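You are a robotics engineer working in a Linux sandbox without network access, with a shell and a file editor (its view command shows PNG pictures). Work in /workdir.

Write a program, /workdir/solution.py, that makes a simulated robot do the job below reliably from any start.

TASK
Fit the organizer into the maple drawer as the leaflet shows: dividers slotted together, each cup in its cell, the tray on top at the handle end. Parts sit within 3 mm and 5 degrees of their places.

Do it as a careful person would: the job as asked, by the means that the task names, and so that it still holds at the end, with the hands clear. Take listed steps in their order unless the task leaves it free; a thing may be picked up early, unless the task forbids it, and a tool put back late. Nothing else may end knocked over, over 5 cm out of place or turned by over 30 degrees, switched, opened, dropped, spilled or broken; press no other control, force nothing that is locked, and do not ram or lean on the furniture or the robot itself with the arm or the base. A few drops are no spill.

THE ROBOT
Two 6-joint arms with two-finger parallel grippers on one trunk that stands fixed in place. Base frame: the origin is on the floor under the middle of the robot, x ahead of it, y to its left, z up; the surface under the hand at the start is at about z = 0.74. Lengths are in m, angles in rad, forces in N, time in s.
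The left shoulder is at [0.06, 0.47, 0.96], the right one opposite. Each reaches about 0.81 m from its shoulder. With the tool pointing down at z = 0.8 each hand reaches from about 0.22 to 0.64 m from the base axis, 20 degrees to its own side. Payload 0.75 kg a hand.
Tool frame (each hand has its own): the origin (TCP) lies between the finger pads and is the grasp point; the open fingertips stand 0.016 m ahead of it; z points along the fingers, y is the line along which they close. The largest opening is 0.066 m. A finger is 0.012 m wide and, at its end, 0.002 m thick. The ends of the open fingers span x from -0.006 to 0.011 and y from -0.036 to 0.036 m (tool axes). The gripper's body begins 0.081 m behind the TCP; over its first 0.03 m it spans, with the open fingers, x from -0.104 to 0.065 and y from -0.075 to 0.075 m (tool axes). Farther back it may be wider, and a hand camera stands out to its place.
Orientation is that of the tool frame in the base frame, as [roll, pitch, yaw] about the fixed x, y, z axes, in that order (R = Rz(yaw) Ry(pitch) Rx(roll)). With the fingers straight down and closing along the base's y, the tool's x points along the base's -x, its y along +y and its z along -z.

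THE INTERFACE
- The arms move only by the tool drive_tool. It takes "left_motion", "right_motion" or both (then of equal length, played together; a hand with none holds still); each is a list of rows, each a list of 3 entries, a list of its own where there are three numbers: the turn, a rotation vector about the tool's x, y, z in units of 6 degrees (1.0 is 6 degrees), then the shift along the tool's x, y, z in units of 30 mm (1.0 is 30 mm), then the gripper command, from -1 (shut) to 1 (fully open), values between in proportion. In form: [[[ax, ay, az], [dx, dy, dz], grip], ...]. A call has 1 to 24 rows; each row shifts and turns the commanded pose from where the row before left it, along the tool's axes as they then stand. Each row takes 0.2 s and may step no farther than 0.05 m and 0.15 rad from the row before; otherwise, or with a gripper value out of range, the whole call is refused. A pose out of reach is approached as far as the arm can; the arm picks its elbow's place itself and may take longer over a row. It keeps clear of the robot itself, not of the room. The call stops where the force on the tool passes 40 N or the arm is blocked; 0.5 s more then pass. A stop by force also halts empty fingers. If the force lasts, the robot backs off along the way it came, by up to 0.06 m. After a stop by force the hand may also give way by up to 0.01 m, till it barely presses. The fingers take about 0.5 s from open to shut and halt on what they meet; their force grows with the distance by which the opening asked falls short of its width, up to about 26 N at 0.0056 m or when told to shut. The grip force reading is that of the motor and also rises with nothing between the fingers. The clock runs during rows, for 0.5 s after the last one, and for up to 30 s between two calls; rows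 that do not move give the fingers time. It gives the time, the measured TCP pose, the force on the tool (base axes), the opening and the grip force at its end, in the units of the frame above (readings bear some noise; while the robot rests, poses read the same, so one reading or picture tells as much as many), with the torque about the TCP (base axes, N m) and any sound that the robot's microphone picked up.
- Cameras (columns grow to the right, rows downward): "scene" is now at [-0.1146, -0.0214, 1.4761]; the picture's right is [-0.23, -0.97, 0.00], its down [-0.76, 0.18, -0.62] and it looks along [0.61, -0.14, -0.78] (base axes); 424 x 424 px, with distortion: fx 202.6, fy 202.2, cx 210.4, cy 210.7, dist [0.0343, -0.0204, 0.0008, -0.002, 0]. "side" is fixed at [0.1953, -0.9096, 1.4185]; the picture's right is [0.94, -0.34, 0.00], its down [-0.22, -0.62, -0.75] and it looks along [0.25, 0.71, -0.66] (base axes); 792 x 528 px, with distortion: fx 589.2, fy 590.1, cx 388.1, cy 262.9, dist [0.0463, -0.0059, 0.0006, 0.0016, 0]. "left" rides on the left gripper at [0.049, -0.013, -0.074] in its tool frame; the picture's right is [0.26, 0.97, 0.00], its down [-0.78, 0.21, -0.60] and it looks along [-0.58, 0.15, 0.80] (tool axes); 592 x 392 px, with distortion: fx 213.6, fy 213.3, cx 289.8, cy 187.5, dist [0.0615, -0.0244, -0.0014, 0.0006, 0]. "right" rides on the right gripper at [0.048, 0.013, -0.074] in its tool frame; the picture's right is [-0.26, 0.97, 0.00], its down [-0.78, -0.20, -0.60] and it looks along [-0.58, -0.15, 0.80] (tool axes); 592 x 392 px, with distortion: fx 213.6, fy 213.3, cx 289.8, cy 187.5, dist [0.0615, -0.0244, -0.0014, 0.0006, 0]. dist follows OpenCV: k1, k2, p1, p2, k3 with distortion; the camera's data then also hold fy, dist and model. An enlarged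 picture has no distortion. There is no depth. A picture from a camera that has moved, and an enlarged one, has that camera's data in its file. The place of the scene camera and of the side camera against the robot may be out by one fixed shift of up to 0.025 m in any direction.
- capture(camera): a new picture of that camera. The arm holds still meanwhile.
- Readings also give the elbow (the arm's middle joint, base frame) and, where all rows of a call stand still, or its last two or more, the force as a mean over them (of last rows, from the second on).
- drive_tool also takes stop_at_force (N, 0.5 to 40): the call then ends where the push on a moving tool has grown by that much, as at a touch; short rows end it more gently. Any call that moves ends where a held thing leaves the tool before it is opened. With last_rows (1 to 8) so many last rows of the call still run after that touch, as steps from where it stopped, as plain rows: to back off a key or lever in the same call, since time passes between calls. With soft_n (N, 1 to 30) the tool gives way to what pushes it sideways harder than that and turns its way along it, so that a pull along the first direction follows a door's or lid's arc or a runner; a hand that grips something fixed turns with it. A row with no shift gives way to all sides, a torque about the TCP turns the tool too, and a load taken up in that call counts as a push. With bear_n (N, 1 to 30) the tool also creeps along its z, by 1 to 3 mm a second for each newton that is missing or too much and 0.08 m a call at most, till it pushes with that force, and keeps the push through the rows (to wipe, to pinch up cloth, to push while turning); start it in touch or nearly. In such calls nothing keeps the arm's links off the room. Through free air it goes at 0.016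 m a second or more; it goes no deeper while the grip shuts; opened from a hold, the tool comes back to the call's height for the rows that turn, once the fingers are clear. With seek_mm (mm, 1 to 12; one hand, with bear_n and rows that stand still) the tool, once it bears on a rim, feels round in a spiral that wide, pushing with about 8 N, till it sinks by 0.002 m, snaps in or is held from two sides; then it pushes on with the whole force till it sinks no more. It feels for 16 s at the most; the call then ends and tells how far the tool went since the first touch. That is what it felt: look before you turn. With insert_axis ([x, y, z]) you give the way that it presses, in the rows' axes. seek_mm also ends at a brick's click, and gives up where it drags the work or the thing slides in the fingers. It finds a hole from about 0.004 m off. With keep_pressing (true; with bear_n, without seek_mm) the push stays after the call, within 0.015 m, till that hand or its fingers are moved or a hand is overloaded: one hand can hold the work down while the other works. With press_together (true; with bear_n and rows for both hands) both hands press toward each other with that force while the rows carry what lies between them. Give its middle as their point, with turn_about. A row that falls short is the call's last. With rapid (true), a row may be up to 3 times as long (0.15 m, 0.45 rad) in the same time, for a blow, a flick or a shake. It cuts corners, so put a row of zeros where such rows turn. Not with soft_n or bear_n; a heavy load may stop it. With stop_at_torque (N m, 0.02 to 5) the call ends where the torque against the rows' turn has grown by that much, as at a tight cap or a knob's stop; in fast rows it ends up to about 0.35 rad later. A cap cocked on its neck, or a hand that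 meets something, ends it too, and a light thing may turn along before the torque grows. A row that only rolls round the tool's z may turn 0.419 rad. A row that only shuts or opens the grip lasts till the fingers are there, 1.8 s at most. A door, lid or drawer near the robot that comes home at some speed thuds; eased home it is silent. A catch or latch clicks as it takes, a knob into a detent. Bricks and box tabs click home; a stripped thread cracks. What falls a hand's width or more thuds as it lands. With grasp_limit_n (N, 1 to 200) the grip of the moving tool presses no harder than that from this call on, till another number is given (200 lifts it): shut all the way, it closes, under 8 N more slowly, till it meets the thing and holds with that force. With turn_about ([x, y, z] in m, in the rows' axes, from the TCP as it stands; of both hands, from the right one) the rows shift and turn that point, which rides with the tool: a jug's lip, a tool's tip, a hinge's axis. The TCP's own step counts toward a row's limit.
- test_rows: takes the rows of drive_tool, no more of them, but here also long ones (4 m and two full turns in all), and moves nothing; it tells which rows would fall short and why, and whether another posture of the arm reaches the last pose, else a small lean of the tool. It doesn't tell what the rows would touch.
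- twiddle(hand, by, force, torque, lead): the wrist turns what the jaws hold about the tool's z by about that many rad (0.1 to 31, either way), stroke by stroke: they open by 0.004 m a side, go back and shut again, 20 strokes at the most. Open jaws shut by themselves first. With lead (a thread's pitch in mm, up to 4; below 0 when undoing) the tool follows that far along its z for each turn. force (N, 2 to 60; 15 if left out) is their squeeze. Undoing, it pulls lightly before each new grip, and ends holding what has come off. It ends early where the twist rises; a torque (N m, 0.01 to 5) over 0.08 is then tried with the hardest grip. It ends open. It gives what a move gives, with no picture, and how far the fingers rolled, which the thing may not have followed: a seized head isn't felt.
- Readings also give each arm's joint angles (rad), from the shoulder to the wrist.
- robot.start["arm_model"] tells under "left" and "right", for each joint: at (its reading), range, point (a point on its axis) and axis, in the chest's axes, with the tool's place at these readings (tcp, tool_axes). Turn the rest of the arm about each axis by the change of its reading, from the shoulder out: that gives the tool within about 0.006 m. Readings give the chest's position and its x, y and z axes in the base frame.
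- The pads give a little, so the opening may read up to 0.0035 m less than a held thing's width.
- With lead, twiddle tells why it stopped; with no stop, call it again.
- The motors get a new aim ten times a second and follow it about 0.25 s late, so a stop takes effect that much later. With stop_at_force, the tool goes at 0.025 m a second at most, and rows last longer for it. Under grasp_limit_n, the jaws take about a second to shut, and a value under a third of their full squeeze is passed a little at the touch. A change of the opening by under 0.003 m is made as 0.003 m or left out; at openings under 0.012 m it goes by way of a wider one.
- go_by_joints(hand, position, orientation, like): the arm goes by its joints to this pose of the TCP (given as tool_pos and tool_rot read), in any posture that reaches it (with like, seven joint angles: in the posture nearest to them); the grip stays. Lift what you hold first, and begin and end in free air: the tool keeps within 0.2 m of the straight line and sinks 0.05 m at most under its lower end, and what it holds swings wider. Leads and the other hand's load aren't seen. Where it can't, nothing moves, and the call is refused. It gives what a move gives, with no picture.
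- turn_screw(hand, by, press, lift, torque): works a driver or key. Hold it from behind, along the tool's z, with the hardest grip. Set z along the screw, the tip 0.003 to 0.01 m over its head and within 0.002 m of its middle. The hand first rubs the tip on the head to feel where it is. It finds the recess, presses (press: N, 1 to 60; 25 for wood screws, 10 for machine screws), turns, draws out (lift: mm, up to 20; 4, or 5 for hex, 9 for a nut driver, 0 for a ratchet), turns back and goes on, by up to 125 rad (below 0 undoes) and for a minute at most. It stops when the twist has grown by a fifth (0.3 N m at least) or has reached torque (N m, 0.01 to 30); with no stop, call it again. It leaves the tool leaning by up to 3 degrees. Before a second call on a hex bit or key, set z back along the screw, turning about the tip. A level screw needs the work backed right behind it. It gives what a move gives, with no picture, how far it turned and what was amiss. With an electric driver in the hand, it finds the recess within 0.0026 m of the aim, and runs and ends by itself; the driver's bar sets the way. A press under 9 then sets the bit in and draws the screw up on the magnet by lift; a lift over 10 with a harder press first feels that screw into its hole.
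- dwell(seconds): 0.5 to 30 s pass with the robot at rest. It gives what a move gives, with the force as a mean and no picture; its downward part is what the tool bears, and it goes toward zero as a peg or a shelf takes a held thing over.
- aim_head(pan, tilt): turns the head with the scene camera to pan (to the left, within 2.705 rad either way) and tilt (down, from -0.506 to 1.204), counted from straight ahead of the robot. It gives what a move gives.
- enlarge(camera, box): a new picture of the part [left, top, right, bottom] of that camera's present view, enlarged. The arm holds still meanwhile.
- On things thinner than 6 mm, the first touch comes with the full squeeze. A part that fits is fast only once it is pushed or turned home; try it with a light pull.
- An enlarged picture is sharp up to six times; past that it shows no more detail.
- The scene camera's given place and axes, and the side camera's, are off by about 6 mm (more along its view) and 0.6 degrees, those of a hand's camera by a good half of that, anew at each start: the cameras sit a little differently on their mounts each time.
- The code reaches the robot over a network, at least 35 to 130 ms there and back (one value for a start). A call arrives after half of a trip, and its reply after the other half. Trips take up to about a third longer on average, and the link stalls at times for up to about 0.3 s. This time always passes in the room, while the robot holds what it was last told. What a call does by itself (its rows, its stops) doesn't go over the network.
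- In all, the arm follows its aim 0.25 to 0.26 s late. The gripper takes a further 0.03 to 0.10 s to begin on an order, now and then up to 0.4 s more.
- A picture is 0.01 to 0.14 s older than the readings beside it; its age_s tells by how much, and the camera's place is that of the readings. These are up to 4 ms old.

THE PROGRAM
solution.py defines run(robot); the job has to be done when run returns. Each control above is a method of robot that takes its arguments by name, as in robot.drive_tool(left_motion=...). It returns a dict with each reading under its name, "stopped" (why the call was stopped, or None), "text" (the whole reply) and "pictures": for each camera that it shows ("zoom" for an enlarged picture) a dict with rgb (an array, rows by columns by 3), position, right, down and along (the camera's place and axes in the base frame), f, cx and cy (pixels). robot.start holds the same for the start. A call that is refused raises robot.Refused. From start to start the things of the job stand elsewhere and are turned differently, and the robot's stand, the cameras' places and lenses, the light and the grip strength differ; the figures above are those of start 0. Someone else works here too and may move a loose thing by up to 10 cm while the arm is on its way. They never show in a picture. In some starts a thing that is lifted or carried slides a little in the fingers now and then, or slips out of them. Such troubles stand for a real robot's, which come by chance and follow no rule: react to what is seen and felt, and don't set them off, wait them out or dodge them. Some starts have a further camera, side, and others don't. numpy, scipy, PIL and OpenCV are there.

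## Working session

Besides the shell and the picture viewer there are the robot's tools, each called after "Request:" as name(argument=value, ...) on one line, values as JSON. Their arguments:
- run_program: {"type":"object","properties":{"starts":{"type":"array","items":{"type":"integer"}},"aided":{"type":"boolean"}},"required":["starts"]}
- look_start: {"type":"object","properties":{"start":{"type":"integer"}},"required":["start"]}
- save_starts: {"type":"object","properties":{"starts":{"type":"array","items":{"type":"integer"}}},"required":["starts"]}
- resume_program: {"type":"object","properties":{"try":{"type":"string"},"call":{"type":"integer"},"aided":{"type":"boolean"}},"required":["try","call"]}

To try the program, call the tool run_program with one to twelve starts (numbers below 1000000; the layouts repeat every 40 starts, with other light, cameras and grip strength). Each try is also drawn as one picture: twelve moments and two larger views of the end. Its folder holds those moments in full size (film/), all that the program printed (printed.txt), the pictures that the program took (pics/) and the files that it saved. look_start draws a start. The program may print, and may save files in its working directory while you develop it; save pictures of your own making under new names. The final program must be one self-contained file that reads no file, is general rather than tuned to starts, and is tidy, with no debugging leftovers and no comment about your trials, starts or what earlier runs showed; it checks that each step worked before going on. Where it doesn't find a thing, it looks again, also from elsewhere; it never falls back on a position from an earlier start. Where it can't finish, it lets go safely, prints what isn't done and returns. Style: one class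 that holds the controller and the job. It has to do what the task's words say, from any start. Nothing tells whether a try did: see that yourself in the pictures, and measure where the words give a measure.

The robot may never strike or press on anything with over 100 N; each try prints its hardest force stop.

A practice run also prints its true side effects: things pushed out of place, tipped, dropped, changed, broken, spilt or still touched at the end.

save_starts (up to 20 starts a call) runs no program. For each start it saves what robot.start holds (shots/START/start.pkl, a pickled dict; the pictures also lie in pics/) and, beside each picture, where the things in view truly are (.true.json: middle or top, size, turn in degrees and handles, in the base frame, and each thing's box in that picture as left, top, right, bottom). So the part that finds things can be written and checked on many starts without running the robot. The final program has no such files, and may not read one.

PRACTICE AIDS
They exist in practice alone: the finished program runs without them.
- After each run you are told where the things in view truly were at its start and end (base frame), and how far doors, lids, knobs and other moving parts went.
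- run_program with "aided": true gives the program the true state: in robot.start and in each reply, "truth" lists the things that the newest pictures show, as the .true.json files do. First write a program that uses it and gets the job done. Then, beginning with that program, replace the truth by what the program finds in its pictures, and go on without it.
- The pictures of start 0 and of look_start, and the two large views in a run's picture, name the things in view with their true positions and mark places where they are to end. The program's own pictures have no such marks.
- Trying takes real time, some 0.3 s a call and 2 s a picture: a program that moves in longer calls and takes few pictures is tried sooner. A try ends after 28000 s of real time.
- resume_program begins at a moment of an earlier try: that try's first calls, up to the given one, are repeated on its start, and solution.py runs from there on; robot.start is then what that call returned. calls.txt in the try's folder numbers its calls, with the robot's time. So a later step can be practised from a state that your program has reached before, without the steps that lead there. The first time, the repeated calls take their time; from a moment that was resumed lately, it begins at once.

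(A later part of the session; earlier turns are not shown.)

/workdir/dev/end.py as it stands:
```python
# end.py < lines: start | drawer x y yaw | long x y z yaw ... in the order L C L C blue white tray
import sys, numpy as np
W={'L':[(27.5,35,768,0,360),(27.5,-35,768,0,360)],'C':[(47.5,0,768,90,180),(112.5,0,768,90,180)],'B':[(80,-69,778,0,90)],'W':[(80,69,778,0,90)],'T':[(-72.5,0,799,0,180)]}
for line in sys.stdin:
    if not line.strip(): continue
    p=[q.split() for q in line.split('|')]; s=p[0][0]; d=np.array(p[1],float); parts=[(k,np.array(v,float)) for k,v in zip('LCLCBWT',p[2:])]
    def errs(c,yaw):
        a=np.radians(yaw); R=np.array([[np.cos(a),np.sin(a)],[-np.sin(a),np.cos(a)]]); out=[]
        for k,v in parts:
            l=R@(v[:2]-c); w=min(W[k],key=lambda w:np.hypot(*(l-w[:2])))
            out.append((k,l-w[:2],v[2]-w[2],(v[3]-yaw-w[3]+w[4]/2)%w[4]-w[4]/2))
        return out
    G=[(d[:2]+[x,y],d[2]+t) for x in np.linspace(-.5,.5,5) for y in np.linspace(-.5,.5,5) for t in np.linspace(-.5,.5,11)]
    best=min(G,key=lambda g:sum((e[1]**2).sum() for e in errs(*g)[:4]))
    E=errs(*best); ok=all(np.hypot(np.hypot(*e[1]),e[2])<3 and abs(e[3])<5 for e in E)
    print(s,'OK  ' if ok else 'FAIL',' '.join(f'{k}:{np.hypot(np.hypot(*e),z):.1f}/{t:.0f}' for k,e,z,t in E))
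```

Request:
run_program(starts=[243,244,245,246,247,248,249,250,251,252,253,254])

```text
start 243: the program ran to its end; ended at 893 s after 617 calls; force stops 0; side effects: none; picture: runs/030_start243/film.png
truly, at the start (base frame, m): maple drawer case middle [0.528, -0.115, 0.79], turned -95.0 degrees; long divider middle [0.519, 0.296, 0.766], turned 9.0 degrees; cross divider middle [0.532, 0.213, 0.766], turned 9.0 degrees; long divider middle [0.526, 0.255, 0.766], turned 9.0 degrees; cross divider middle [0.539, 0.172, 0.766], turned 9.0 degrees; blue organizer cup middle [0.604, -0.386, 0.776], turned -29.0 degrees; white organizer cup middle [0.439, -0.42, 0.776], turned -41.0 degrees; sliding top tray middle [0.496, -0.546, 0.756], turned 92.0 degrees; divider board middle [0.529, 0.234, 0.75], turned -81.0 degrees
truly, at the end (base frame, m): maple drawer case middle [0.528, -0.115, 0.79], turned -95.0 degrees; long divider middle [0.561, -0.145, 0.768], turned -95.0 degrees; cross divider middle [0.523, -0.162, 0.768], turned 175.0 degrees; long divider middle [0.491, -0.139, 0.768], turned -95.0 degrees; cross divider middle [0.518, -0.227, 0.768], turned -5.0 degrees; blue organizer cup middle [0.452, -0.189, 0.778], turned -95.0 degrees; white organizer cup middle [0.59, -0.2, 0.778], turned 175.0 degrees; sliding top tray middle [0.534, -0.041, 0.799], turned -95.0 degrees; cup board middle [0.527, -0.456, 0.743], turned -92.0 degrees; divider board middle [0.529, 0.234, 0.75], turned -81.0 degrees
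Every part is in its place.

start 244: the program ran to its end; ended at 901 s after 603 calls; force stops 0; side effects: none; picture: runs/030_start244/film.png
truly, at the start (base frame, m): maple drawer case middle [0.432, -0.019, 0.79], turned -90.0 degrees; long divider middle [0.414, 0.359, 0.766], turned 4.0 degrees; cross divider middle [0.419, 0.275, 0.766], turned 4.0 degrees; long divider middle [0.417, 0.317, 0.766], turned 4.0 degrees; cross divider middle [0.422, 0.233, 0.766], turned 4.0 degrees; blue organizer cup middle [0.529, -0.296, 0.776], turned 99.0 degrees; white organizer cup middle [0.319, -0.347, 0.776], turned 20.0 degrees; sliding top tray middle [0.477, -0.437, 0.757], turned 140.0 degrees; divider board middle [0.418, 0.296, 0.75], turned -86.0 degrees
truly, at the end (base frame, m): maple drawer case middle [0.432, -0.019, 0.79], turned -90.0 degrees; long divider middle [0.467, -0.046, 0.768], turned -90.0 degrees; cross divider middle [0.433, -0.066, 0.768], turned 0.0 degrees; long divider middle [0.397, -0.047, 0.768], turned -90.0 degrees; cross divider middle [0.432, -0.132, 0.768], turned 0.0 degrees; blue organizer cup middle [0.364, -0.099, 0.778], turned 0.0 degrees; white organizer cup middle [0.502, -0.099, 0.778], turned -90.0 degrees; sliding top tray middle [0.432, 0.054, 0.799], turned -90.0 degrees; divider board middle [0.418, 0.294, 0.75], turned -86.0 degrees; cup board middle [0.414, -0.384, 0.743], turned -86.0 degrees
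Every part is in its place.

start 245: the program ran to its end; ended at 825 s after 534 calls; force stops 0; side effects: none; picture: runs/030_start245/film.png
truly, at the start (base frame, m): maple drawer case middle [0.475, -0.022, 0.79], turned 90.0 degrees; long divider middle [0.421, 0.4, 0.766], turned 6.0 degrees; cross divider middle [0.43, 0.316, 0.766], turned 6.0 degrees; long divider middle [0.425, 0.358, 0.766], turned 6.0 degrees; cross divider middle [0.434, 0.275, 0.766], turned 6.0 degrees; blue organizer cup middle [0.584, -0.349, 0.776], turned 97.0 degrees; white organizer cup middle [0.407, -0.284, 0.776], turned 124.0 degrees; sliding top tray middle [0.521, -0.434, 0.757], turned -104.0 degrees; cup board middle [0.532, -0.388, 0.743], turned -104.0 degrees; divider board middle [0.427, 0.337, 0.75], turned -84.0 degrees
truly, at the end (base frame, m): maple drawer case middle [0.475, -0.022, 0.79], turned 90.0 degrees; long divider middle [0.44, 0.005, 0.768], turned 90.0 degrees; cross divider middle [0.475, 0.025, 0.768], turned -180.0 degrees; long divider middle [0.51, 0.006, 0.768], turned 90.0 degrees; cross divider middle [0.475, 0.09, 0.768], turned -180.0 degrees; blue organizer cup middle [0.544, 0.057, 0.778], turned 180.0 degrees; white organizer cup middle [0.406, 0.059, 0.778], turned 1.0 degrees; sliding top tray middle [0.475, -0.095, 0.799], turned 90.0 degrees; divider board middle [0.427, 0.337, 0.75], turned -84.0 degrees; cup board middle [0.532, -0.388, 0.743], turned -104.0 degrees
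Every part is in its place.

start 246: the program ran to its end; ended at 1084 s after 667 calls; force stops 0; side effects: none; picture: runs/030_start246/film.png
truly, at the start (base frame, m): maple drawer case middle [0.487, -0.063, 0.79], turned -88.0 degrees; long divider middle [0.497, 0.329, 0.766], turned -6.0 degrees; cross divider middle [0.488, 0.246, 0.766], turned -6.0 degrees; long divider middle [0.492, 0.288, 0.766], turned -6.0 degrees; cross divider middle [0.484, 0.204, 0.766], turned -6.0 degrees; blue organizer cup middle [0.623, -0.416, 0.776], turned 171.0 degrees; white organizer cup middle [0.43, -0.345, 0.776], turned 146.0 degrees; sliding top tray middle [0.517, -0.477, 0.757], turned -19.0 degrees; divider board middle [0.49, 0.267, 0.75], turned -96.0 degrees
truly, at the end (base frame, m): maple drawer case middle [0.489, -0.064, 0.79], turned -88.0 degrees; long divider middle [0.525, -0.09, 0.768], turned -88.0 degrees; cross divider middle [0.491, -0.111, 0.768], turned -178.0 degrees; long divider middle [0.455, -0.092, 0.768], turned -88.0 degrees; cross divider middle [0.493, -0.176, 0.768], turned -178.0 degrees; blue organizer cup middle [0.421, -0.146, 0.778], turned -178.0 degrees; white organizer cup middle [0.562, -0.142, 0.778], turned -88.0 degrees; sliding top tray middle [0.488, 0.01, 0.799], turned 92.0 degrees; divider board middle [0.49, 0.266, 0.75], turned -96.0 degrees; cup board middle [0.545, -0.468, 0.743], turned -109.0 degrees
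Every part is in its place.

start 247: the program ran to its end; ended at 995 s after 694 calls; force stops 0; side effects: none; picture: runs/030_start247/film.png
truly, at the start (base frame, m): maple drawer case middle [0.525, -0.065, 0.79], turned 107.0 degrees; long divider middle [0.557, 0.348, 0.766], turned -9.0 degrees; cross divider middle [0.545, 0.264, 0.766], turned -9.0 degrees; long divider middle [0.551, 0.306, 0.766], turned -9.0 degrees; cross divider middle [0.538, 0.223, 0.766], turned -9.0 degrees; blue organizer cup middle [0.64, -0.362, 0.776], turned 169.0 degrees; white organizer cup middle [0.461, -0.34, 0.776], turned 64.0 degrees; sliding top tray middle [0.493, -0.487, 0.756], turned -99.0 degrees; divider board middle [0.548, 0.285, 0.75], turned -99.0 degrees
truly, at the end (base frame, m): maple drawer case middle [0.525, -0.065, 0.79], turned 107.0 degrees; long divider middle [0.484, -0.049, 0.768], turned 107.0 degrees; cross divider middle [0.511, -0.019, 0.768], turned -163.0 degrees; long divider middle [0.551, -0.028, 0.768], turned 107.0 degrees; cross divider middle [0.493, 0.042, 0.768], turned 17.0 degrees; blue organizer cup middle [0.568, 0.03, 0.778], turned 107.0 degrees; white organizer cup middle [0.436, -0.008, 0.778], turned -73.0 degrees; sliding top tray middle [0.545, -0.135, 0.799], turned -73.0 degrees; divider board middle [0.548, 0.285, 0.75], turned -99.0 degrees; cup board middle [0.592, -0.415, 0.743], turned -101.0 degrees
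Every part is in its place.

start 248: the program ran to its end; ended at 874 s after 575 calls; force stops 0; side effects: none; picture: runs/030_start248/film.png
truly, at the start (base frame, m): maple drawer case middle [0.481, -0.024, 0.79], turned -87.0 degrees; long divider middle [0.502, 0.365, 0.766], turned -2.0 degrees; cross divider middle [0.499, 0.281, 0.766], turned -2.0 degrees; long divider middle [0.501, 0.323, 0.766], turned -2.0 degrees; cross divider middle [0.497, 0.239, 0.766], turned -2.0 degrees; blue organizer cup middle [0.574, -0.27, 0.776], turned 102.0 degrees; white organizer cup middle [0.377, -0.307, 0.776], turned 110.0 degrees; sliding top tray middle [0.461, -0.444, 0.757], turned -111.0 degrees; divider board middle [0.5, 0.302, 0.75], turned -92.0 degrees
truly, at the end (base frame, m): maple drawer case middle [0.481, -0.024, 0.79], turned -87.0 degrees; long divider middle [0.518, -0.05, 0.768], turned -87.0 degrees; cross divider middle [0.483, -0.071, 0.768], turned -177.0 degrees; long divider middle [0.448, -0.054, 0.768], turned -87.0 degrees; cross divider middle [0.488, -0.137, 0.768], turned -177.0 degrees; blue organizer cup middle [0.416, -0.109, 0.778], turned -177.0 degrees; white organizer cup middle [0.556, -0.101, 0.778], turned -87.0 degrees; sliding top tray middle [0.477, 0.048, 0.799], turned 93.0 degrees; divider board middle [0.5, 0.302, 0.75], turned -93.0 degrees; cup board middle [0.483, -0.358, 0.743], turned -84.0 degrees
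Every part is in its place.

start 249: the program ran to its end; ended at 975 s after 637 calls; force stops 0; side effects: none; picture: runs/030_start249/film.png
truly, at the start (base frame, m): maple drawer case middle [0.455, -0.174, 0.79], turned -78.0 degrees; long divider middle [0.463, 0.226, 0.766], turned 2.0 degrees; cross divider middle [0.466, 0.142, 0.766], turned 2.0 degrees; long divider middle [0.465, 0.184, 0.766], turned 2.0 degrees; cross divider middle [0.467, 0.1, 0.766], turned 2.0 degrees; blue organizer cup middle [0.553, -0.528, 0.776], turned 67.0 degrees; white organizer cup middle [0.432, -0.484, 0.776], turned -37.0 degrees; sliding top tray middle [0.445, -0.584, 0.757], turned -101.0 degrees; divider board middle [0.465, 0.163, 0.75], turned -88.0 degrees; cup board middle [0.454, -0.538, 0.743], turned -101.0 degrees
truly, at the end (base frame, m): maple drawer case middle [0.455, -0.174, 0.79], turned -78.0 degrees; long divider middle [0.495, -0.194, 0.768], turned -78.0 degrees; cross divider middle [0.466, -0.221, 0.768], turned 12.0 degrees; long divider middle [0.427, -0.208, 0.768], turned -78.0 degrees; cross divider middle [0.479, -0.284, 0.768], turned 12.0 degrees; blue organizer cup middle [0.403, -0.267, 0.778], turned -169.0 degrees; white organizer cup middle [0.539, -0.239, 0.778], turned 102.0 degrees; sliding top tray middle [0.44, -0.104, 0.799], turned -78.0 degrees; cup board middle [0.454, -0.538, 0.743], turned -101.0 degrees; divider board middle [0.465, 0.165, 0.75], turned -89.0 degrees
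Every part is in its place.

start 250: the program ran to its end; ended at 882 s after 591 calls; force stops 0; side effects: none; picture: runs/030_start250/film.png
truly, at the start (base frame, m): maple drawer case middle [0.449, -0.018, 0.79], turned -91.0 degrees; long divider middle [0.419, 0.385, 0.766], turned 1.0 degrees; cross divider middle [0.42, 0.301, 0.766], turned 1.0 degrees; long divider middle [0.419, 0.343, 0.766], turned 1.0 degrees; cross divider middle [0.42, 0.259, 0.766], turned 1.0 degrees; blue organizer cup middle [0.573, -0.267, 0.775], turned 169.0 degrees; white organizer cup middle [0.392, -0.324, 0.776], turned -122.0 degrees; sliding top tray middle [0.464, -0.422, 0.757], turned -69.0 degrees; divider board middle [0.42, 0.322, 0.75], turned -89.0 degrees; cup board middle [0.448, -0.379, 0.743], turned -69.0 degrees
truly, at the end (base frame, m): maple drawer case middle [0.449, -0.018, 0.79], turned -91.0 degrees; long divider middle [0.483, -0.046, 0.768], turned -91.0 degrees; cross divider middle [0.448, -0.066, 0.768], turned -1.0 degrees; long divider middle [0.413, -0.045, 0.768], turned -91.0 degrees; cross divider middle [0.446, -0.13, 0.768], turned 179.0 degrees; blue organizer cup middle [0.379, -0.096, 0.778], turned 179.0 degrees; white organizer cup middle [0.516, -0.099, 0.778], turned 179.0 degrees; sliding top tray middle [0.449, 0.055, 0.799], turned 89.0 degrees; divider board middle [0.42, 0.321, 0.75], turned -89.0 degrees; cup board middle [0.448, -0.379, 0.743], turned -69.0 degrees
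white cup: it slipped out of the fingers
blue cup: the blue cup isn't where it was
Every part is in its place.

start 251: the program ran to its end; ended at 940 s after 633 calls; force stops 0; side effects: none; picture: runs/030_start251/film.png
truly, at the start (base frame, m): maple drawer case middle [0.598, -0.096, 0.79], turned -94.0 degrees; long divider middle [0.526, 0.298, 0.766], turned -4.0 degrees; cross divider middle [0.521, 0.214, 0.766], turned -4.0 degrees; long divider middle [0.523, 0.256, 0.766], turned -4.0 degrees; cross divider middle [0.518, 0.172, 0.766], turned -4.0 degrees; blue organizer cup middle [0.672, -0.39, 0.776], turned -87.0 degrees; white organizer cup middle [0.4, -0.335, 0.773], turned -95.0 degrees; sliding top tray middle [0.62, -0.482, 0.757], turned 90.0 degrees; divider board middle [0.522, 0.235, 0.75], turned -94.0 degrees
truly, at the end (base frame, m): maple drawer case middle [0.598, -0.096, 0.79], turned -94.0 degrees; long divider middle [0.632, -0.126, 0.768], turned -94.0 degrees; cross divider middle [0.595, -0.143, 0.768], turned 176.0 degrees; long divider middle [0.562, -0.121, 0.768], turned -94.0 degrees; cross divider middle [0.59, -0.208, 0.768], turned 176.0 degrees; blue organizer cup middle [0.525, -0.171, 0.778], turned -94.0 degrees; white organizer cup middle [0.661, -0.18, 0.778], turned 86.0 degrees; sliding top tray middle [0.604, -0.023, 0.799], turned 86.0 degrees; divider board middle [0.522, 0.234, 0.75], turned -94.0 degrees; cup board middle [0.573, -0.425, 0.743], turned -93.0 degrees
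Every part is in its place.

start 252: the program ran to its end; ended at 888 s after 596 calls; force stops 0; side effects: none; picture: runs/030_start252/film.png
truly, at the start (base frame, m): maple drawer case middle [0.505, -0.061, 0.79], turned -86.0 degrees; long divider middle [0.524, 0.33, 0.766], turned 2.0 degrees; cross divider middle [0.527, 0.246, 0.766], turned 2.0 degrees; long divider middle [0.525, 0.288, 0.766], turned 2.0 degrees; cross divider middle [0.528, 0.204, 0.766], turned 2.0 degrees; blue organizer cup middle [0.527, -0.348, 0.776], turned -43.0 degrees; white organizer cup middle [0.4, -0.387, 0.776], turned -43.0 degrees; sliding top tray middle [0.498, -0.475, 0.757], turned -93.0 degrees; cup board middle [0.501, -0.428, 0.743], turned -93.0 degrees; divider board middle [0.526, 0.267, 0.75], turned -88.0 degrees
truly, at the end (base frame, m): maple drawer case middle [0.505, -0.061, 0.79], turned -86.0 degrees; long divider middle [0.542, -0.087, 0.768], turned -86.0 degrees; cross divider middle [0.508, -0.109, 0.768], turned -176.0 degrees; long divider middle [0.472, -0.09, 0.768], turned -86.0 degrees; cross divider middle [0.512, -0.173, 0.768], turned -176.0 degrees; blue organizer cup middle [0.441, -0.147, 0.778], turned -86.0 degrees; white organizer cup middle [0.579, -0.137, 0.778], turned 94.0 degrees; sliding top tray middle [0.501, 0.011, 0.799], turned 93.0 degrees; cup board middle [0.501, -0.428, 0.743], turned -93.0 degrees; divider board middle [0.526, 0.267, 0.75], turned -88.0 degrees
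Every part is in its place.

start 253: the program ran to its end; ended at 1036 s after 705 calls; force stops 0; side effects: none; picture: runs/030_start253/film.png
truly, at the start (base frame, m): maple drawer case middle [0.561, -0.136, 0.79], turned -89.0 degrees; long divider middle [0.467, 0.292, 0.766], turned -5.0 degrees; cross divider middle [0.461, 0.209, 0.766], turned -5.0 degrees; long divider middle [0.464, 0.25, 0.766], turned -5.0 degrees; cross divider middle [0.457, 0.167, 0.766], turned -5.0 degrees; blue organizer cup middle [0.502, -0.392, 0.776], turned -113.0 degrees; white organizer cup middle [0.364, -0.354, 0.776], turned 104.0 degrees; sliding top tray middle [0.485, -0.536, 0.755], turned 92.0 degrees; divider board middle [0.462, 0.229, 0.75], turned -95.0 degrees; cup board middle [0.476, -0.436, 0.743], turned -91.0 degrees
truly, at the end (base frame, m): maple drawer case middle [0.561, -0.136, 0.79], turned -89.0 degrees; long divider middle [0.596, -0.163, 0.768], turned -89.0 degrees; cross divider middle [0.562, -0.183, 0.768], turned -179.0 degrees; long divider middle [0.526, -0.164, 0.768], turned -89.0 degrees; cross divider middle [0.562, -0.248, 0.768], turned -179.0 degrees; blue organizer cup middle [0.491, -0.216, 0.778], turned -89.0 degrees; white organizer cup middle [0.631, -0.215, 0.778], turned 1.0 degrees; sliding top tray middle [0.561, -0.063, 0.799], turned -89.0 degrees; divider board middle [0.462, 0.228, 0.75], turned -94.0 degrees; cup board middle [0.476, -0.436, 0.743], turned -91.0 degrees
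white cup: it slipped out of the fingers
Every part is in its place.

start 254: the program ran to its end; ended at 902 s after 590 calls; force stops 0; side effects: none; picture: runs/030_start254/film.png
truly, at the start (base frame, m): maple drawer case middle [0.494, 0.039, 0.79], turned 1.0 degrees; long divider middle [0.487, 0.367, 0.766], turned -2.0 degrees; cross divider middle [0.484, 0.283, 0.766], turned -2.0 degrees; long divider middle [0.486, 0.325, 0.766], turned -2.0 degrees; cross divider middle [0.482, 0.241, 0.766], turned -2.0 degrees; blue organizer cup middle [0.533, -0.263, 0.776], turned 95.0 degrees; white organizer cup middle [0.415, -0.286, 0.776], turned 116.0 degrees; sliding top tray middle [0.498, -0.422, 0.757], turned -107.0 degrees; cup board middle [0.509, -0.332, 0.743], turned -90.0 degrees; divider board middle [0.485, 0.304, 0.75], turned -92.0 degrees
truly, at the end (base frame, m): maple drawer case middle [0.472, 0.046, 0.79], turned 1.0 degrees; long divider middle [0.5, 0.081, 0.768], turned 1.0 degrees; cross divider middle [0.52, 0.046, 0.768], turned -89.0 degrees; long divider middle [0.5, 0.011, 0.768], turned 1.0 degrees; cross divider middle [0.585, 0.047, 0.768], turned -89.0 degrees; blue organizer cup middle [0.553, -0.022, 0.778], turned 91.0 degrees; white organizer cup middle [0.552, 0.116, 0.778], turned -89.0 degrees; sliding top tray middle [0.399, 0.046, 0.799], turned 1.0 degrees; divider board middle [0.485, 0.305, 0.75], turned -93.0 degrees; cup board middle [0.509, -0.331, 0.743], turned -90.0 degrees
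white cup: the white cup isn't where it was
Every part is in its place.
```

```bash
cd /workdir && cat > /tmp/e030.txt <<'EOF'
243|528 -115 -95|561 -145 768 -95|523 -162 768 175|491 -139 768 -95|518 -227 768 -5|452 -189 778 -95|590 -200 778 175|534 -41 799 -95
244|432 -19 -90|467 -46 768 -90|433 -66 768 0|397 -47 768 -90|432 -132 768 0|364 -99 778 0|502 -99 778 -90|432 54 799 -90
245|475 -22 90|440 5 768 90|475 25 768 -180|510 6 768 90|475 90 768 -180|544 57 778 180|406 59 778 1|475 -95 799 90
246|489 -64 -88|525 -90 768 -88|491 -111 768 -178|455 -92 768 -88|493 -176 768 -178|421 -146 778 -178|562 -142 778 -88|488 10 799 92
247|525 -65 107|484 -49 768 107|511 -19 768 -163|551 -28 768 107|493 42 768 17|568 30 778 107|436 -8 778 -73|545 -135 799 -73
248|481 -24 -87|518 -50 768 -87|483 -71 768 -177|448 -54 768 -87|488 -137 768 -177|416 -109 778 -177|556 -101 778 -87|477 48 799 93
249|455 -174 -78|495 -194 768 -78|466 -221 768 12|427 -208 768 -78|479 -284 768 12|403 -267 778 -169|539 -239 778 102|440 -104 799 -78
250|449 -18 -91|483 -46 768 -91|448 -66 768 -1|413 -45 768 -91|446 -130 768 179|379 -96 778 179|516 -99 778 179|449 55 799 89
251|598 -96 -94|632 -126 768 -94|595 -143 768 176|562 -121 768 -94|590 -208 768 176|525 -171 778 -94|661 -180 778 86|604 -23 799 86
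252|505 -61 -86|542 -87 768 -86|508 -109 768 -176|472 -90 768 -86|512 -173 768 -176|441 -147 778 -86|579 -137 778 94|501 11 799 93
253|561 -136 -89|596 -163 768 -89|562 -183 768 -179|526 -164 768 -89|562 -248 768 -179|491 -216 778 -89|631 -215 778 1|561 -63 799 -89
254|472 46 1|500 81 768 1|520 46 768 -89|500 11 768 1|585 47 768 -89|553 -22 778 91|552 116 778 -89|399 46 799 1
EOF
python dev/end.py < /tmp/e030.txt; cat /tmp/e030.txt >> dev/ends.txt; cp solution.py final_v2.py; cat src/[a-y]_*.py | cmp - solution.py && echo same; ls runs/030_start250 runs/030_start250/film | head -40
```

```text
243 OK   L:0.6/0 C:0.8/0 L:0.3/0 C:0.2/0 B:0.7/0 W:0.7/0 T:1.6/0
244 OK   L:0.4/-0 C:1.0/-0 L:0.4/-0 C:0.6/-0 B:0.8/-0 W:0.8/-0 T:0.6/-0
245 OK   L:0.1/-0 C:0.2/-0 L:0.6/-0 C:0.4/-0 B:1.1/-0 W:1.6/1 T:0.7/-0
246 OK   L:0.2/0 C:0.2/0 L:0.2/0 C:0.1/0 B:2.0/0 W:1.4/0 T:1.6/0
247 OK   L:0.1/0 C:0.8/0 L:0.5/0 C:0.7/0 B:1.7/0 W:0.7/0 T:1.8/0
248 OK   L:0.6/-0 C:1.1/-0 L:0.4/-0 C:0.6/-0 B:1.2/-0 W:1.7/-0 T:0.3/-0
249 OK   L:0.5/-0 C:0.6/-0 L:0.5/-0 C:0.3/-0 B:1.8/-1 W:1.2/-0 T:0.7/-0
250 OK   L:0.2/0 C:0.7/0 L:0.2/0 C:0.6/0 B:1.2/0 W:0.3/0 T:1.0/0
251 OK   L:0.6/0 C:0.4/0 L:0.4/0 C:0.3/0 B:1.2/0 W:1.0/0 T:0.7/0
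252 OK   L:0.7/0 C:0.6/0 L:0.6/0 C:0.3/0 B:2.0/0 W:0.4/0 T:0.4/-0
253 OK   L:0.3/0 C:0.6/0 L:0.3/0 C:0.4/0 B:2.0/0 W:0.3/0 T:1.3/0
254 OK   L:0.3/0 C:0.2/0 L:0.3/0 C:0.3/0 B:0.6/0 W:0.6/0 T:1.3/0
same
runs/030_start250:
calls.txt
film
film.png
pics
printed.txt
solution.py

runs/030_start250/film:
00_0s.png
01_32s.png
02_74s.png
03_136s.png
04_171s.png
05_216s.png
06_289s.png
07_361s.png
08_450s.png
09_557s.png
10_740s.png
11_882s.png
```

View /workdir/runs/030_start250/film.png

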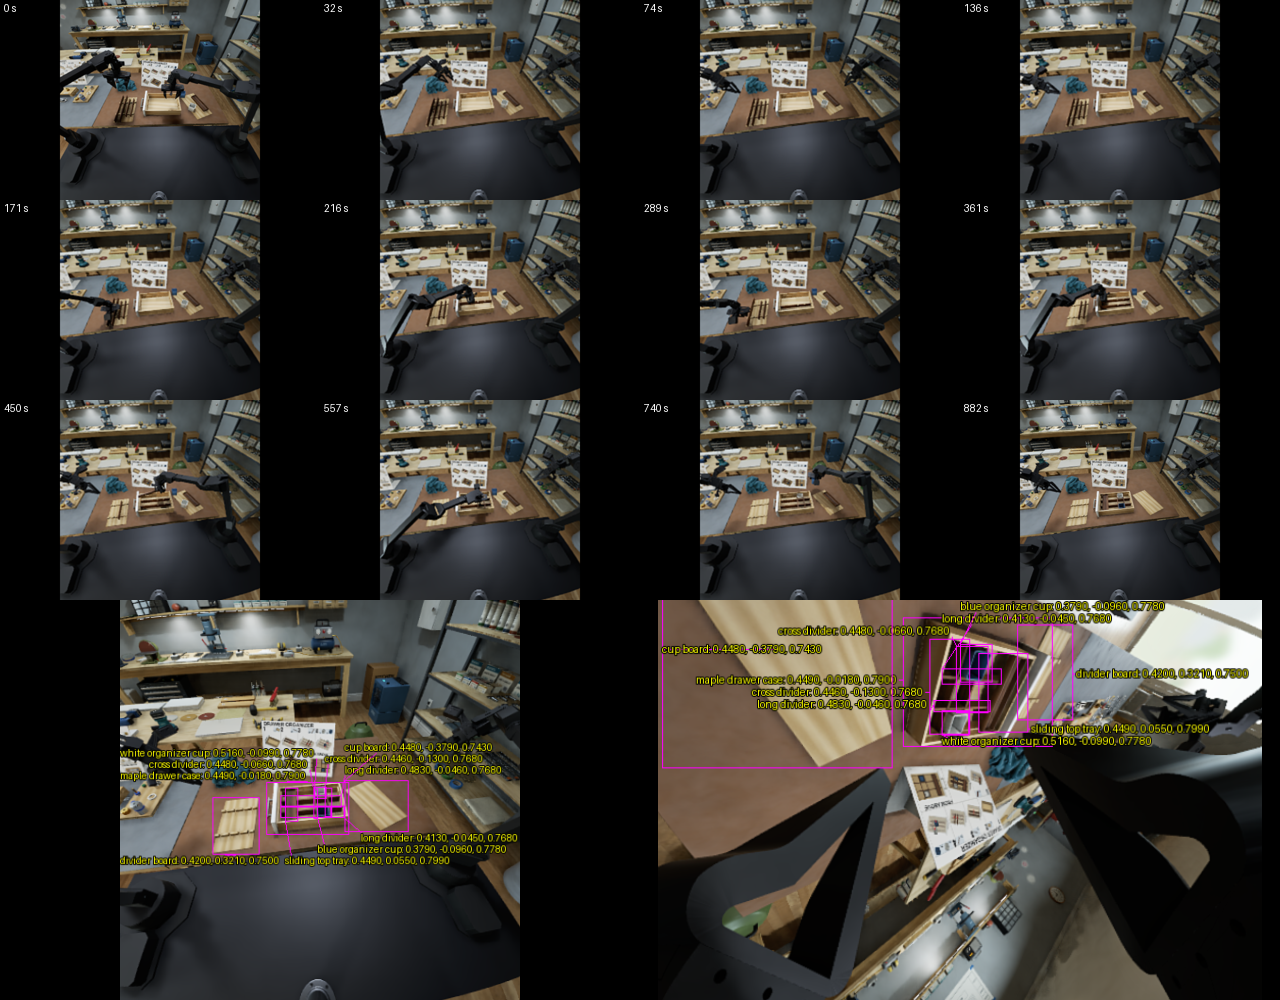

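View /workdir/runs/030_start253/film.png

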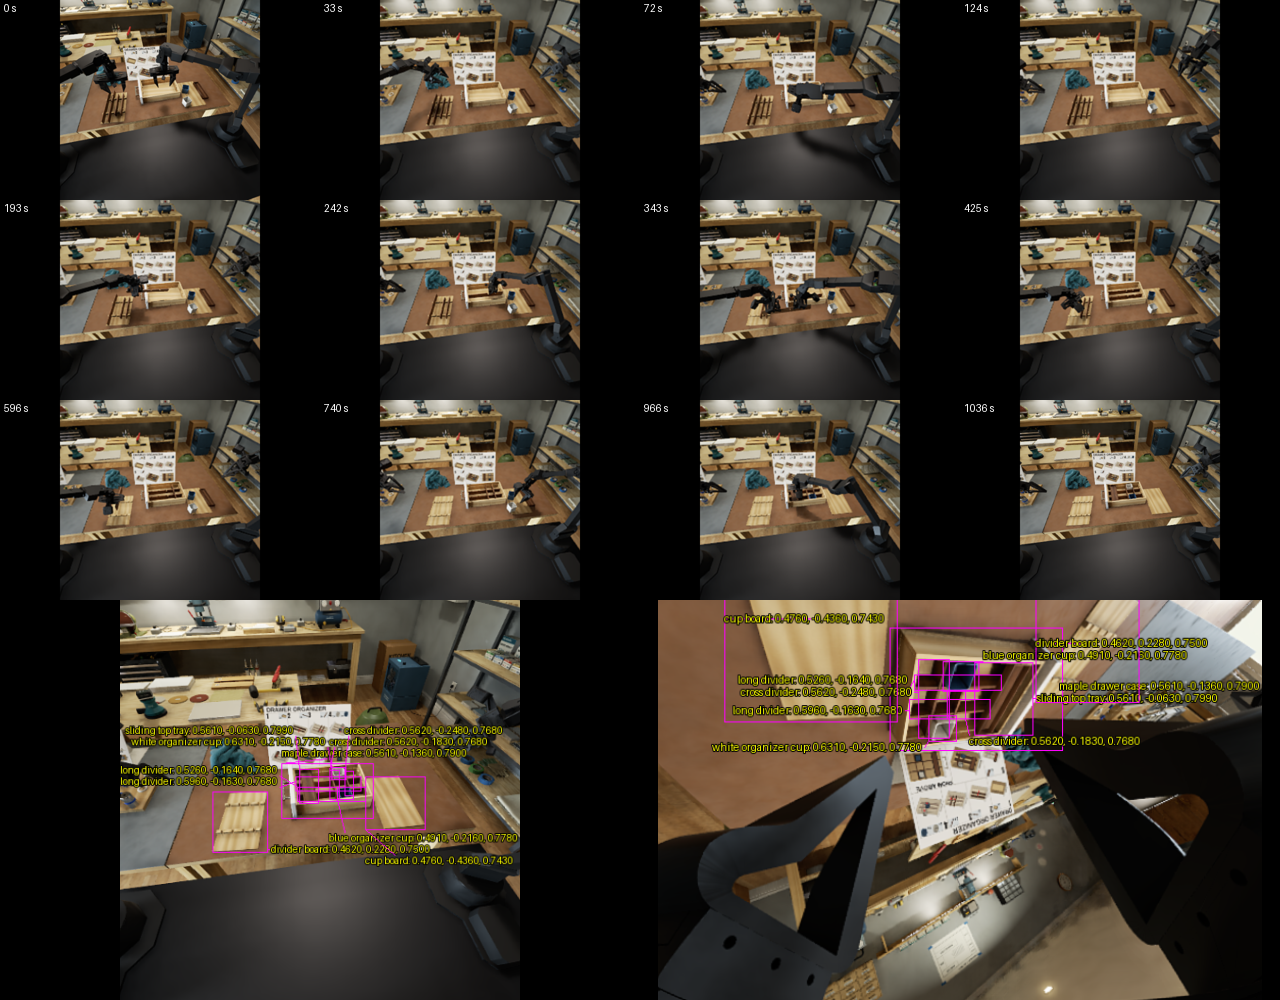

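Request:
run_program(starts=[255,256,257,258,259,260,261,262,264,265,266,267])

```text
start 255: the program ran to its end; ended at 1068 s after 690 calls; force stops 0; side effects: none; picture: runs/031_start255/film.png
truly, at the start (base frame, m): maple drawer case middle [0.536, -0.118, 0.79], turned 86.0 degrees; long divider middle [0.587, 0.267, 0.766], turned -9.0 degrees; cross divider middle [0.574, 0.184, 0.766], turned -9.0 degrees; long divider middle [0.581, 0.225, 0.766], turned -9.0 degrees; cross divider middle [0.568, 0.142, 0.766], turned -9.0 degrees; blue organizer cup middle [0.634, -0.426, 0.776], turned -50.0 degrees; white organizer cup middle [0.414, -0.448, 0.776], turned -68.0 degrees; sliding top tray middle [0.547, -0.538, 0.757], turned -89.0 degrees
truly, at the end (base frame, m): maple drawer case middle [0.506, -0.103, 0.79], turned 91.0 degrees; long divider middle [0.471, -0.075, 0.768], turned 91.0 degrees; cross divider middle [0.505, -0.055, 0.768], turned -179.0 degrees; long divider middle [0.541, -0.075, 0.768], turned 91.0 degrees; cross divider middle [0.505, 0.01, 0.768], turned 1.0 degrees; blue organizer cup middle [0.575, -0.022, 0.778], turned 1.0 degrees; white organizer cup middle [0.436, -0.024, 0.778], turned 91.0 degrees; sliding top tray middle [0.508, -0.175, 0.799], turned 91.0 degrees; cup board middle [0.546, -0.491, 0.743], turned -89.0 degrees; divider board middle [0.578, 0.205, 0.75], turned -99.0 degrees
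tray: the tray isn't where it was
tray: it slipped out of the fingers
Every part is in its place.

start 256: the program ran to its end; ended at 937 s after 628 calls; force stops 0; side effects: none; picture: runs/031_start256/film.png
truly, at the start (base frame, m): maple drawer case middle [0.489, -0.113, 0.79], turned -91.0 degrees; long divider middle [0.532, 0.272, 0.766], turned 2.0 degrees; cross divider middle [0.535, 0.188, 0.766], turned 2.0 degrees; long divider middle [0.534, 0.23, 0.766], turned 2.0 degrees; cross divider middle [0.537, 0.146, 0.766], turned 2.0 degrees; blue organizer cup middle [0.644, -0.362, 0.776], turned 103.0 degrees; white organizer cup middle [0.427, -0.403, 0.775], turned 120.0 degrees; sliding top tray middle [0.547, -0.533, 0.757], turned -99.0 degrees; divider board middle [0.535, 0.209, 0.75], turned -88.0 degrees
truly, at the end (base frame, m): maple drawer case middle [0.489, -0.113, 0.79], turned -91.0 degrees; long divider middle [0.524, -0.141, 0.768], turned -91.0 degrees; cross divider middle [0.489, -0.16, 0.768], turned 179.0 degrees; long divider middle [0.454, -0.14, 0.768], turned -91.0 degrees; cross divider middle [0.489, -0.225, 0.768], turned -1.0 degrees; blue organizer cup middle [0.42, -0.194, 0.778], turned -90.0 degrees; white organizer cup middle [0.559, -0.194, 0.778], turned -1.0 degrees; sliding top tray middle [0.491, -0.04, 0.799], turned 90.0 degrees; divider board middle [0.535, 0.21, 0.75], turned -88.0 degrees; cup board middle [0.594, -0.451, 0.743], turned -82.0 degrees
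Every part is in its place.

start 257: the program ran to its end; ended at 1478 s after 966 calls; force stops 0; side effects: none; picture: runs/031_start257/film.png
truly, at the start (base frame, m): maple drawer case middle [0.555, -0.071, 0.79], turned -90.0 degrees; long divider middle [0.562, 0.347, 0.766], turned -8.0 degrees; cross divider middle [0.55, 0.264, 0.766], turned -8.0 degrees; long divider middle [0.556, 0.306, 0.766], turned -8.0 degrees; cross divider middle [0.544, 0.222, 0.766], turned -8.0 degrees; blue organizer cup middle [0.689, -0.309, 0.774], turned 176.0 degrees; white organizer cup middle [0.467, -0.327, 0.776], turned -94.0 degrees; sliding top tray middle [0.522, -0.479, 0.757], turned -103.0 degrees; cup board middle [0.529, -0.407, 0.743], turned -88.0 degrees
truly, at the end (base frame, m): maple drawer case middle [0.555, -0.071, 0.79], turned -90.0 degrees; long divider middle [0.59, -0.098, 0.768], turned -90.0 degrees; cross divider middle [0.554, -0.119, 0.768], turned 180.0 degrees; long divider middle [0.519, -0.098, 0.768], turned -90.0 degrees; cross divider middle [0.554, -0.183, 0.768], turned -180.0 degrees; blue organizer cup middle [0.766, -0.233, 0.767], turned -116.0 degrees; white organizer cup middle [0.624, -0.151, 0.778], turned 90.0 degrees; sliding top tray middle [0.522, -0.479, 0.757], turned -103.0 degrees; cup board middle [0.529, -0.407, 0.743], turned -88.0 degrees; divider board middle [0.553, 0.284, 0.75], turned -98.0 degrees
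blue cup: it slipped out of the fingers
blue cup: no way to carry it
blue cup: no way to carry it
blue cup: no way to carry it
blue cup: no way to carry it
blue cup: no way to carry it
blue cup: no sight of the blue cup
blue cup: no way to carry it
Not done: blue cup, tray

start 258: the program ran to its end; ended at 767 s after 519 calls; force stops 0; side effects: none; picture: runs/031_start258/film.png
truly, at the start (base frame, m): maple drawer case middle [0.455, -0.072, 0.79], turned 84.0 degrees; long divider middle [0.489, 0.35, 0.766], turned -13.0 degrees; cross divider middle [0.47, 0.268, 0.766], turned -13.0 degrees; long divider middle [0.48, 0.309, 0.766], turned -13.0 degrees; cross divider middle [0.461, 0.227, 0.766], turned -13.0 degrees; blue organizer cup middle [0.553, -0.35, 0.776], turned 77.0 degrees; white organizer cup middle [0.382, -0.329, 0.776], turned 136.0 degrees; sliding top tray middle [0.483, -0.487, 0.757], turned -78.0 degrees; divider board middle [0.475, 0.288, 0.75], turned -103.0 degrees; cup board middle [0.492, -0.4, 0.743], turned -95.0 degrees
truly, at the end (base frame, m): maple drawer case middle [0.455, -0.072, 0.79], turned 84.0 degrees; long divider middle [0.424, -0.041, 0.768], turned 84.0 degrees; cross divider middle [0.461, -0.025, 0.768], turned -6.0 degrees; long divider middle [0.493, -0.048, 0.768], turned 84.0 degrees; cross divider middle [0.468, 0.04, 0.768], turned 174.0 degrees; blue organizer cup middle [0.532, 0.0, 0.778], turned -6.0 degrees; white organizer cup middle [0.395, 0.015, 0.778], turned -6.0 degrees; sliding top tray middle [0.447, -0.144, 0.799], turned -96.0 degrees; divider board middle [0.475, 0.287, 0.75], turned -103.0 degrees; cup board middle [0.492, -0.4, 0.743], turned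 -95.0 degrees
Every part is in its place.

start 259: the program ran to its end; ended at 1031 s after 703 calls; force stops 0; side effects: none; picture: runs/031_start259/film.png
truly, at the start (base frame, m): maple drawer case middle [0.555, -0.121, 0.79], turned -90.0 degrees; long divider middle [0.58, 0.293, 0.766], turned 1.0 degrees; cross divider middle [0.581, 0.209, 0.766], turned 1.0 degrees; long divider middle [0.58, 0.251, 0.766], turned 1.0 degrees; cross divider middle [0.582, 0.167, 0.766], turned 1.0 degrees; blue organizer cup middle [0.623, -0.351, 0.775], turned -75.0 degrees; white organizer cup middle [0.382, -0.405, 0.774], turned -89.0 degrees; sliding top tray middle [0.467, -0.519, 0.757], turned -178.0 degrees; bearing ring middle [0.74, 0.7, 0.76], turned -90.0 degrees
truly, at the end (base frame, m): maple drawer case middle [0.555, -0.12, 0.79], turned -90.0 degrees; long divider middle [0.59, -0.148, 0.768], turned -90.0 degrees; cross divider middle [0.556, -0.168, 0.768], turned 180.0 degrees; long divider middle [0.52, -0.148, 0.768], turned -90.0 degrees; cross divider middle [0.555, -0.233, 0.768], turned -180.0 degrees; blue organizer cup middle [0.486, -0.201, 0.778], turned 180.0 degrees; white organizer cup middle [0.624, -0.199, 0.778], turned 91.0 degrees; sliding top tray middle [0.555, -0.048, 0.799], turned 90.0 degrees; cup board middle [0.545, -0.445, 0.743], turned -90.0 degrees; divider board middle [0.581, 0.231, 0.75], turned -89.0 degrees
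Every part is in its place.

start 260: the program ran to its end; ended at 1196 s after 716 calls; force stops 0; side effects: none; picture: runs/031_start260/film.png
truly, at the start (base frame, m): maple drawer case middle [0.524, -0.123, 0.79], turned -81.0 degrees; long divider middle [0.496, 0.297, 0.766], turned -8.0 degrees; cross divider middle [0.485, 0.214, 0.766], turned -8.0 degrees; long divider middle [0.491, 0.256, 0.766], turned -8.0 degrees; cross divider middle [0.479, 0.172, 0.766], turned -8.0 degrees; blue organizer cup middle [0.616, -0.421, 0.776], turned -96.0 degrees; white organizer cup middle [0.419, -0.407, 0.776], turned -35.0 degrees; sliding top tray middle [0.519, -0.536, 0.757], turned -118.0 degrees; divider board middle [0.488, 0.235, 0.75], turned -98.0 degrees; cup board middle [0.552, -0.46, 0.743], turned -96.0 degrees
truly, at the end (base frame, m): maple drawer case middle [0.525, -0.123, 0.79], turned -81.0 degrees; long divider middle [0.564, -0.145, 0.768], turned -81.0 degrees; cross divider middle [0.532, -0.169, 0.768], turned -171.0 degrees; long divider middle [0.495, -0.155, 0.768], turned -81.0 degrees; cross divider middle [0.543, -0.234, 0.768], turned -171.0 degrees; blue organizer cup middle [0.469, -0.212, 0.778], turned 9.0 degrees; white organizer cup middle [0.607, -0.192, 0.778], turned -171.0 degrees; sliding top tray middle [0.514, -0.05, 0.799], turned 99.0 degrees; divider board middle [0.488, 0.234, 0.75], turned -98.0 degrees; cup board middle [0.552, -0.46, 0.743], turned -96.0 degrees
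white cup: as it now lies in the fingers, the hand can't take it all the way
blue cup: as it now lies in the fingers, the hand can't take it all the way
Every part is in its place.

start 261: the program ran to its end; ended at 841 s after 587 calls; force stops 0; side effects: none; picture: runs/031_start261/film.png
truly, at the start (base frame, m): maple drawer case middle [0.576, -0.061, 0.79], turned -93.0 degrees; long divider middle [0.575, 0.352, 0.766], turned -3.0 degrees; cross divider middle [0.57, 0.268, 0.766], turned -3.0 degrees; long divider middle [0.573, 0.31, 0.766], turned -3.0 degrees; cross divider middle [0.568, 0.226, 0.766], turned -3.0 degrees; blue organizer cup middle [0.747, -0.351, 0.774], turned -105.0 degrees; white organizer cup middle [0.511, -0.331, 0.776], turned -102.0 degrees; sliding top tray middle [0.585, -0.465, 0.757], turned -101.0 degrees; divider board middle [0.571, 0.289, 0.75], turned -93.0 degrees
truly, at the end (base frame, m): maple drawer case middle [0.576, -0.061, 0.79], turned -93.0 degrees; long divider middle [0.61, -0.09, 0.768], turned -93.0 degrees; cross divider middle [0.575, -0.108, 0.768], turned 177.0 degrees; long divider middle [0.54, -0.086, 0.768], turned -92.0 degrees; cross divider middle [0.571, -0.173, 0.768], turned 177.0 degrees; blue organizer cup middle [0.826, -0.354, 0.77], turned -106.0 degrees; white organizer cup middle [0.641, -0.143, 0.778], turned 177.0 degrees; sliding top tray middle [0.585, -0.465, 0.757], turned -101.0 degrees; divider board middle [0.571, 0.289, 0.75], turned -93.0 degrees; cup board middle [0.595, -0.419, 0.743], turned -101.0 degrees
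blue cup: the blue cup isn't where it was
blue cup: no way to carry it
blue cup: no way to carry it
blue cup: no way to carry it
blue cup: no way to carry it
blue cup: no way to carry it
blue cup: no way to carry it
blue cup: no way to carry it
Not done: blue cup, tray

start 262: the program ran to its end; ended at 960 s after 634 calls; force stops 0; side effects: none; picture: runs/031_start262/film.png
truly, at the start (base frame, m): maple drawer case middle [0.552, -0.074, 0.79], turned -87.0 degrees; long divider middle [0.503, 0.323, 0.766], turned 7.0 degrees; cross divider middle [0.514, 0.24, 0.766], turned 7.0 degrees; long divider middle [0.509, 0.282, 0.766], turned 7.0 degrees; cross divider middle [0.52, 0.198, 0.766], turned 7.0 degrees; blue organizer cup middle [0.59, -0.341, 0.776], turned -86.0 degrees; white organizer cup middle [0.436, -0.428, 0.776], turned 13.0 degrees; sliding top tray middle [0.581, -0.478, 0.757], turned -132.0 degrees; divider board middle [0.511, 0.261, 0.75], turned -83.0 degrees
truly, at the end (base frame, m): maple drawer case middle [0.552, -0.074, 0.79], turned -87.0 degrees; long divider middle [0.589, -0.099, 0.768], turned -87.0 degrees; cross divider middle [0.555, -0.121, 0.768], turned -177.0 degrees; long divider middle [0.519, -0.102, 0.768], turned -87.0 degrees; cross divider middle [0.558, -0.186, 0.768], turned -177.0 degrees; blue organizer cup middle [0.489, -0.157, 0.778], turned 3.0 degrees; white organizer cup middle [0.625, -0.15, 0.778], turned -177.0 degrees; sliding top tray middle [0.549, 0.0, 0.799], turned -87.0 degrees; divider board middle [0.512, 0.259, 0.75], turned -82.0 degrees; cup board middle [0.534, -0.39, 0.743], turned -86.0 degrees
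Every part is in its place.

start 264: the program ran to its end; ended at 957 s after 656 calls; force stops 0; side effects: none; picture: runs/031_start264/film.png
truly, at the start (base frame, m): maple drawer case middle [0.487, 0.035, 0.79], turned -82.0 degrees; long divider middle [0.512, 0.417, 0.766], turned 1.0 degrees; cross divider middle [0.513, 0.333, 0.766], turned 1.0 degrees; long divider middle [0.512, 0.375, 0.766], turned 1.0 degrees; cross divider middle [0.514, 0.291, 0.766], turned 1.0 degrees; blue organizer cup middle [0.566, -0.247, 0.776], turned -25.0 degrees; white organizer cup middle [0.415, -0.288, 0.776], turned 84.0 degrees; sliding top tray middle [0.452, -0.394, 0.757], turned 80.0 degrees; cup board middle [0.448, -0.311, 0.743], turned -85.0 degrees; divider board middle [0.513, 0.354, 0.75], turned -89.0 degrees
truly, at the end (base frame, m): maple drawer case middle [0.487, 0.035, 0.79], turned -82.0 degrees; long divider middle [0.526, 0.012, 0.768], turned -82.0 degrees; cross divider middle [0.493, -0.013, 0.768], turned -172.0 degrees; long divider middle [0.456, 0.003, 0.768], turned -82.0 degrees; cross divider middle [0.502, -0.077, 0.768], turned -172.0 degrees; blue organizer cup middle [0.429, -0.054, 0.778], turned -82.0 degrees; white organizer cup middle [0.566, -0.035, 0.778], turned -82.0 degrees; sliding top tray middle [0.477, 0.106, 0.799], turned -82.0 degrees; divider board middle [0.513, 0.354, 0.75], turned -89.0 degrees; cup board middle [0.448, -0.311, 0.743], turned -85.0 degrees
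blue cup: as it now lies in the fingers, the hand can't take it all the way
Every part is in its place.

start 265: the program ran to its end; ended at 878 s after 618 calls; force stops 0; side effects: none; picture: runs/031_start265/film.png
truly, at the start (base frame, m): maple drawer case middle [0.408, -0.192, 0.79], turned -90.0 degrees; long divider middle [0.44, 0.189, 0.766], turned -6.0 degrees; cross divider middle [0.431, 0.105, 0.766], turned -6.0 degrees; long divider middle [0.436, 0.147, 0.766], turned -6.0 degrees; cross divider middle [0.427, 0.063, 0.766], turned -6.0 degrees; blue organizer cup middle [0.535, -0.451, 0.776], turned 151.0 degrees; white organizer cup middle [0.299, -0.45, 0.776], turned -112.0 degrees; sliding top tray middle [0.429, -0.549, 0.757], turned -94.0 degrees; divider board middle [0.434, 0.126, 0.75], turned -96.0 degrees; cup board middle [0.432, -0.502, 0.743], turned -94.0 degrees
truly, at the end (base frame, m): maple drawer case middle [0.405, -0.194, 0.79], turned -91.0 degrees; long divider middle [0.439, -0.223, 0.768], turned -91.0 degrees; cross divider middle [0.404, -0.242, 0.768], turned -1.0 degrees; long divider middle [0.369, -0.221, 0.768], turned -91.0 degrees; cross divider middle [0.403, -0.307, 0.768], turned -1.0 degrees; blue organizer cup middle [0.335, -0.274, 0.778], turned 179.0 degrees; white organizer cup middle [0.473, -0.275, 0.778], turned -90.0 degrees; sliding top tray middle [0.406, -0.121, 0.799], turned 89.0 degrees; cup board middle [0.432, -0.502, 0.743], turned -94.0 degrees; divider board middle [0.434, 0.125, 0.75], turned -96.0 degrees
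Every part is in its place.

start 266: the program ran to its end; ended at 955 s after 659 calls; force stops 0; side effects: none; picture: runs/031_start266/film.png
truly, at the start (base frame, m): maple drawer case middle [0.495, -0.116, 0.79], turned -93.0 degrees; long divider middle [0.481, 0.302, 0.766], turned 23.0 degrees; cross divider middle [0.514, 0.225, 0.766], turned 23.0 degrees; long divider middle [0.498, 0.263, 0.766], turned 23.0 degrees; cross divider middle [0.531, 0.186, 0.766], turned 23.0 degrees; blue organizer cup middle [0.632, -0.388, 0.776], turned -101.0 degrees; white organizer cup middle [0.398, -0.424, 0.776], turned -50.0 degrees; sliding top tray middle [0.556, -0.543, 0.757], turned 70.0 degrees; divider board middle [0.506, 0.244, 0.75], turned -67.0 degrees; cup board middle [0.523, -0.467, 0.743], turned -86.0 degrees
truly, at the end (base frame, m): maple drawer case middle [0.496, -0.116, 0.79], turned -93.0 degrees; long divider middle [0.53, -0.145, 0.768], turned -93.0 degrees; cross divider middle [0.494, -0.163, 0.768], turned 178.0 degrees; long divider middle [0.46, -0.142, 0.768], turned -93.0 degrees; cross divider middle [0.491, -0.228, 0.768], turned -3.0 degrees; blue organizer cup middle [0.425, -0.192, 0.778], turned 177.0 degrees; white organizer cup middle [0.563, -0.199, 0.778], turned 87.0 degrees; sliding top tray middle [0.5, -0.043, 0.799], turned 88.0 degrees; cup board middle [0.523, -0.467, 0.743], turned -86.0 degrees; divider board middle [0.505, 0.245, 0.75], turned -67.0 degrees
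Every part is in its place.

start 267: the program ran to its end; ended at 988 s after 662 calls; force stops 0; side effects: none; picture: runs/031_start267/film.png
truly, at the start (base frame, m): maple drawer case middle [0.519, -0.121, 0.79], turned -84.0 degrees; long divider middle [0.524, 0.29, 0.766], turned 3.0 degrees; cross divider middle [0.528, 0.206, 0.766], turned 3.0 degrees; long divider middle [0.526, 0.248, 0.766], turned 3.0 degrees; cross divider middle [0.53, 0.164, 0.766], turned 3.0 degrees; blue organizer cup middle [0.569, -0.451, 0.776], turned 20.0 degrees; white organizer cup middle [0.353, -0.431, 0.776], turned -29.0 degrees; sliding top tray middle [0.492, -0.532, 0.757], turned -86.0 degrees; divider board middle [0.527, 0.227, 0.75], turned -87.0 degrees
truly, at the end (base frame, m): maple drawer case middle [0.519, -0.121, 0.79], turned -84.0 degrees; long divider middle [0.557, -0.144, 0.768], turned -84.0 degrees; cross divider middle [0.524, -0.168, 0.768], turned -174.0 degrees; long divider middle [0.487, -0.152, 0.768], turned -84.0 degrees; cross divider middle [0.53, -0.232, 0.768], turned -174.0 degrees; blue organizer cup middle [0.458, -0.207, 0.778], turned 96.0 degrees; white organizer cup middle [0.595, -0.193, 0.778], turned 96.0 degrees; sliding top tray middle [0.512, -0.048, 0.799], turned 96.0 degrees; cup board middle [0.489, -0.485, 0.743], turned -86.0 degrees; divider board middle [0.527, 0.226, 0.75], turned -87.0 degrees
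Every part is in its place.
```

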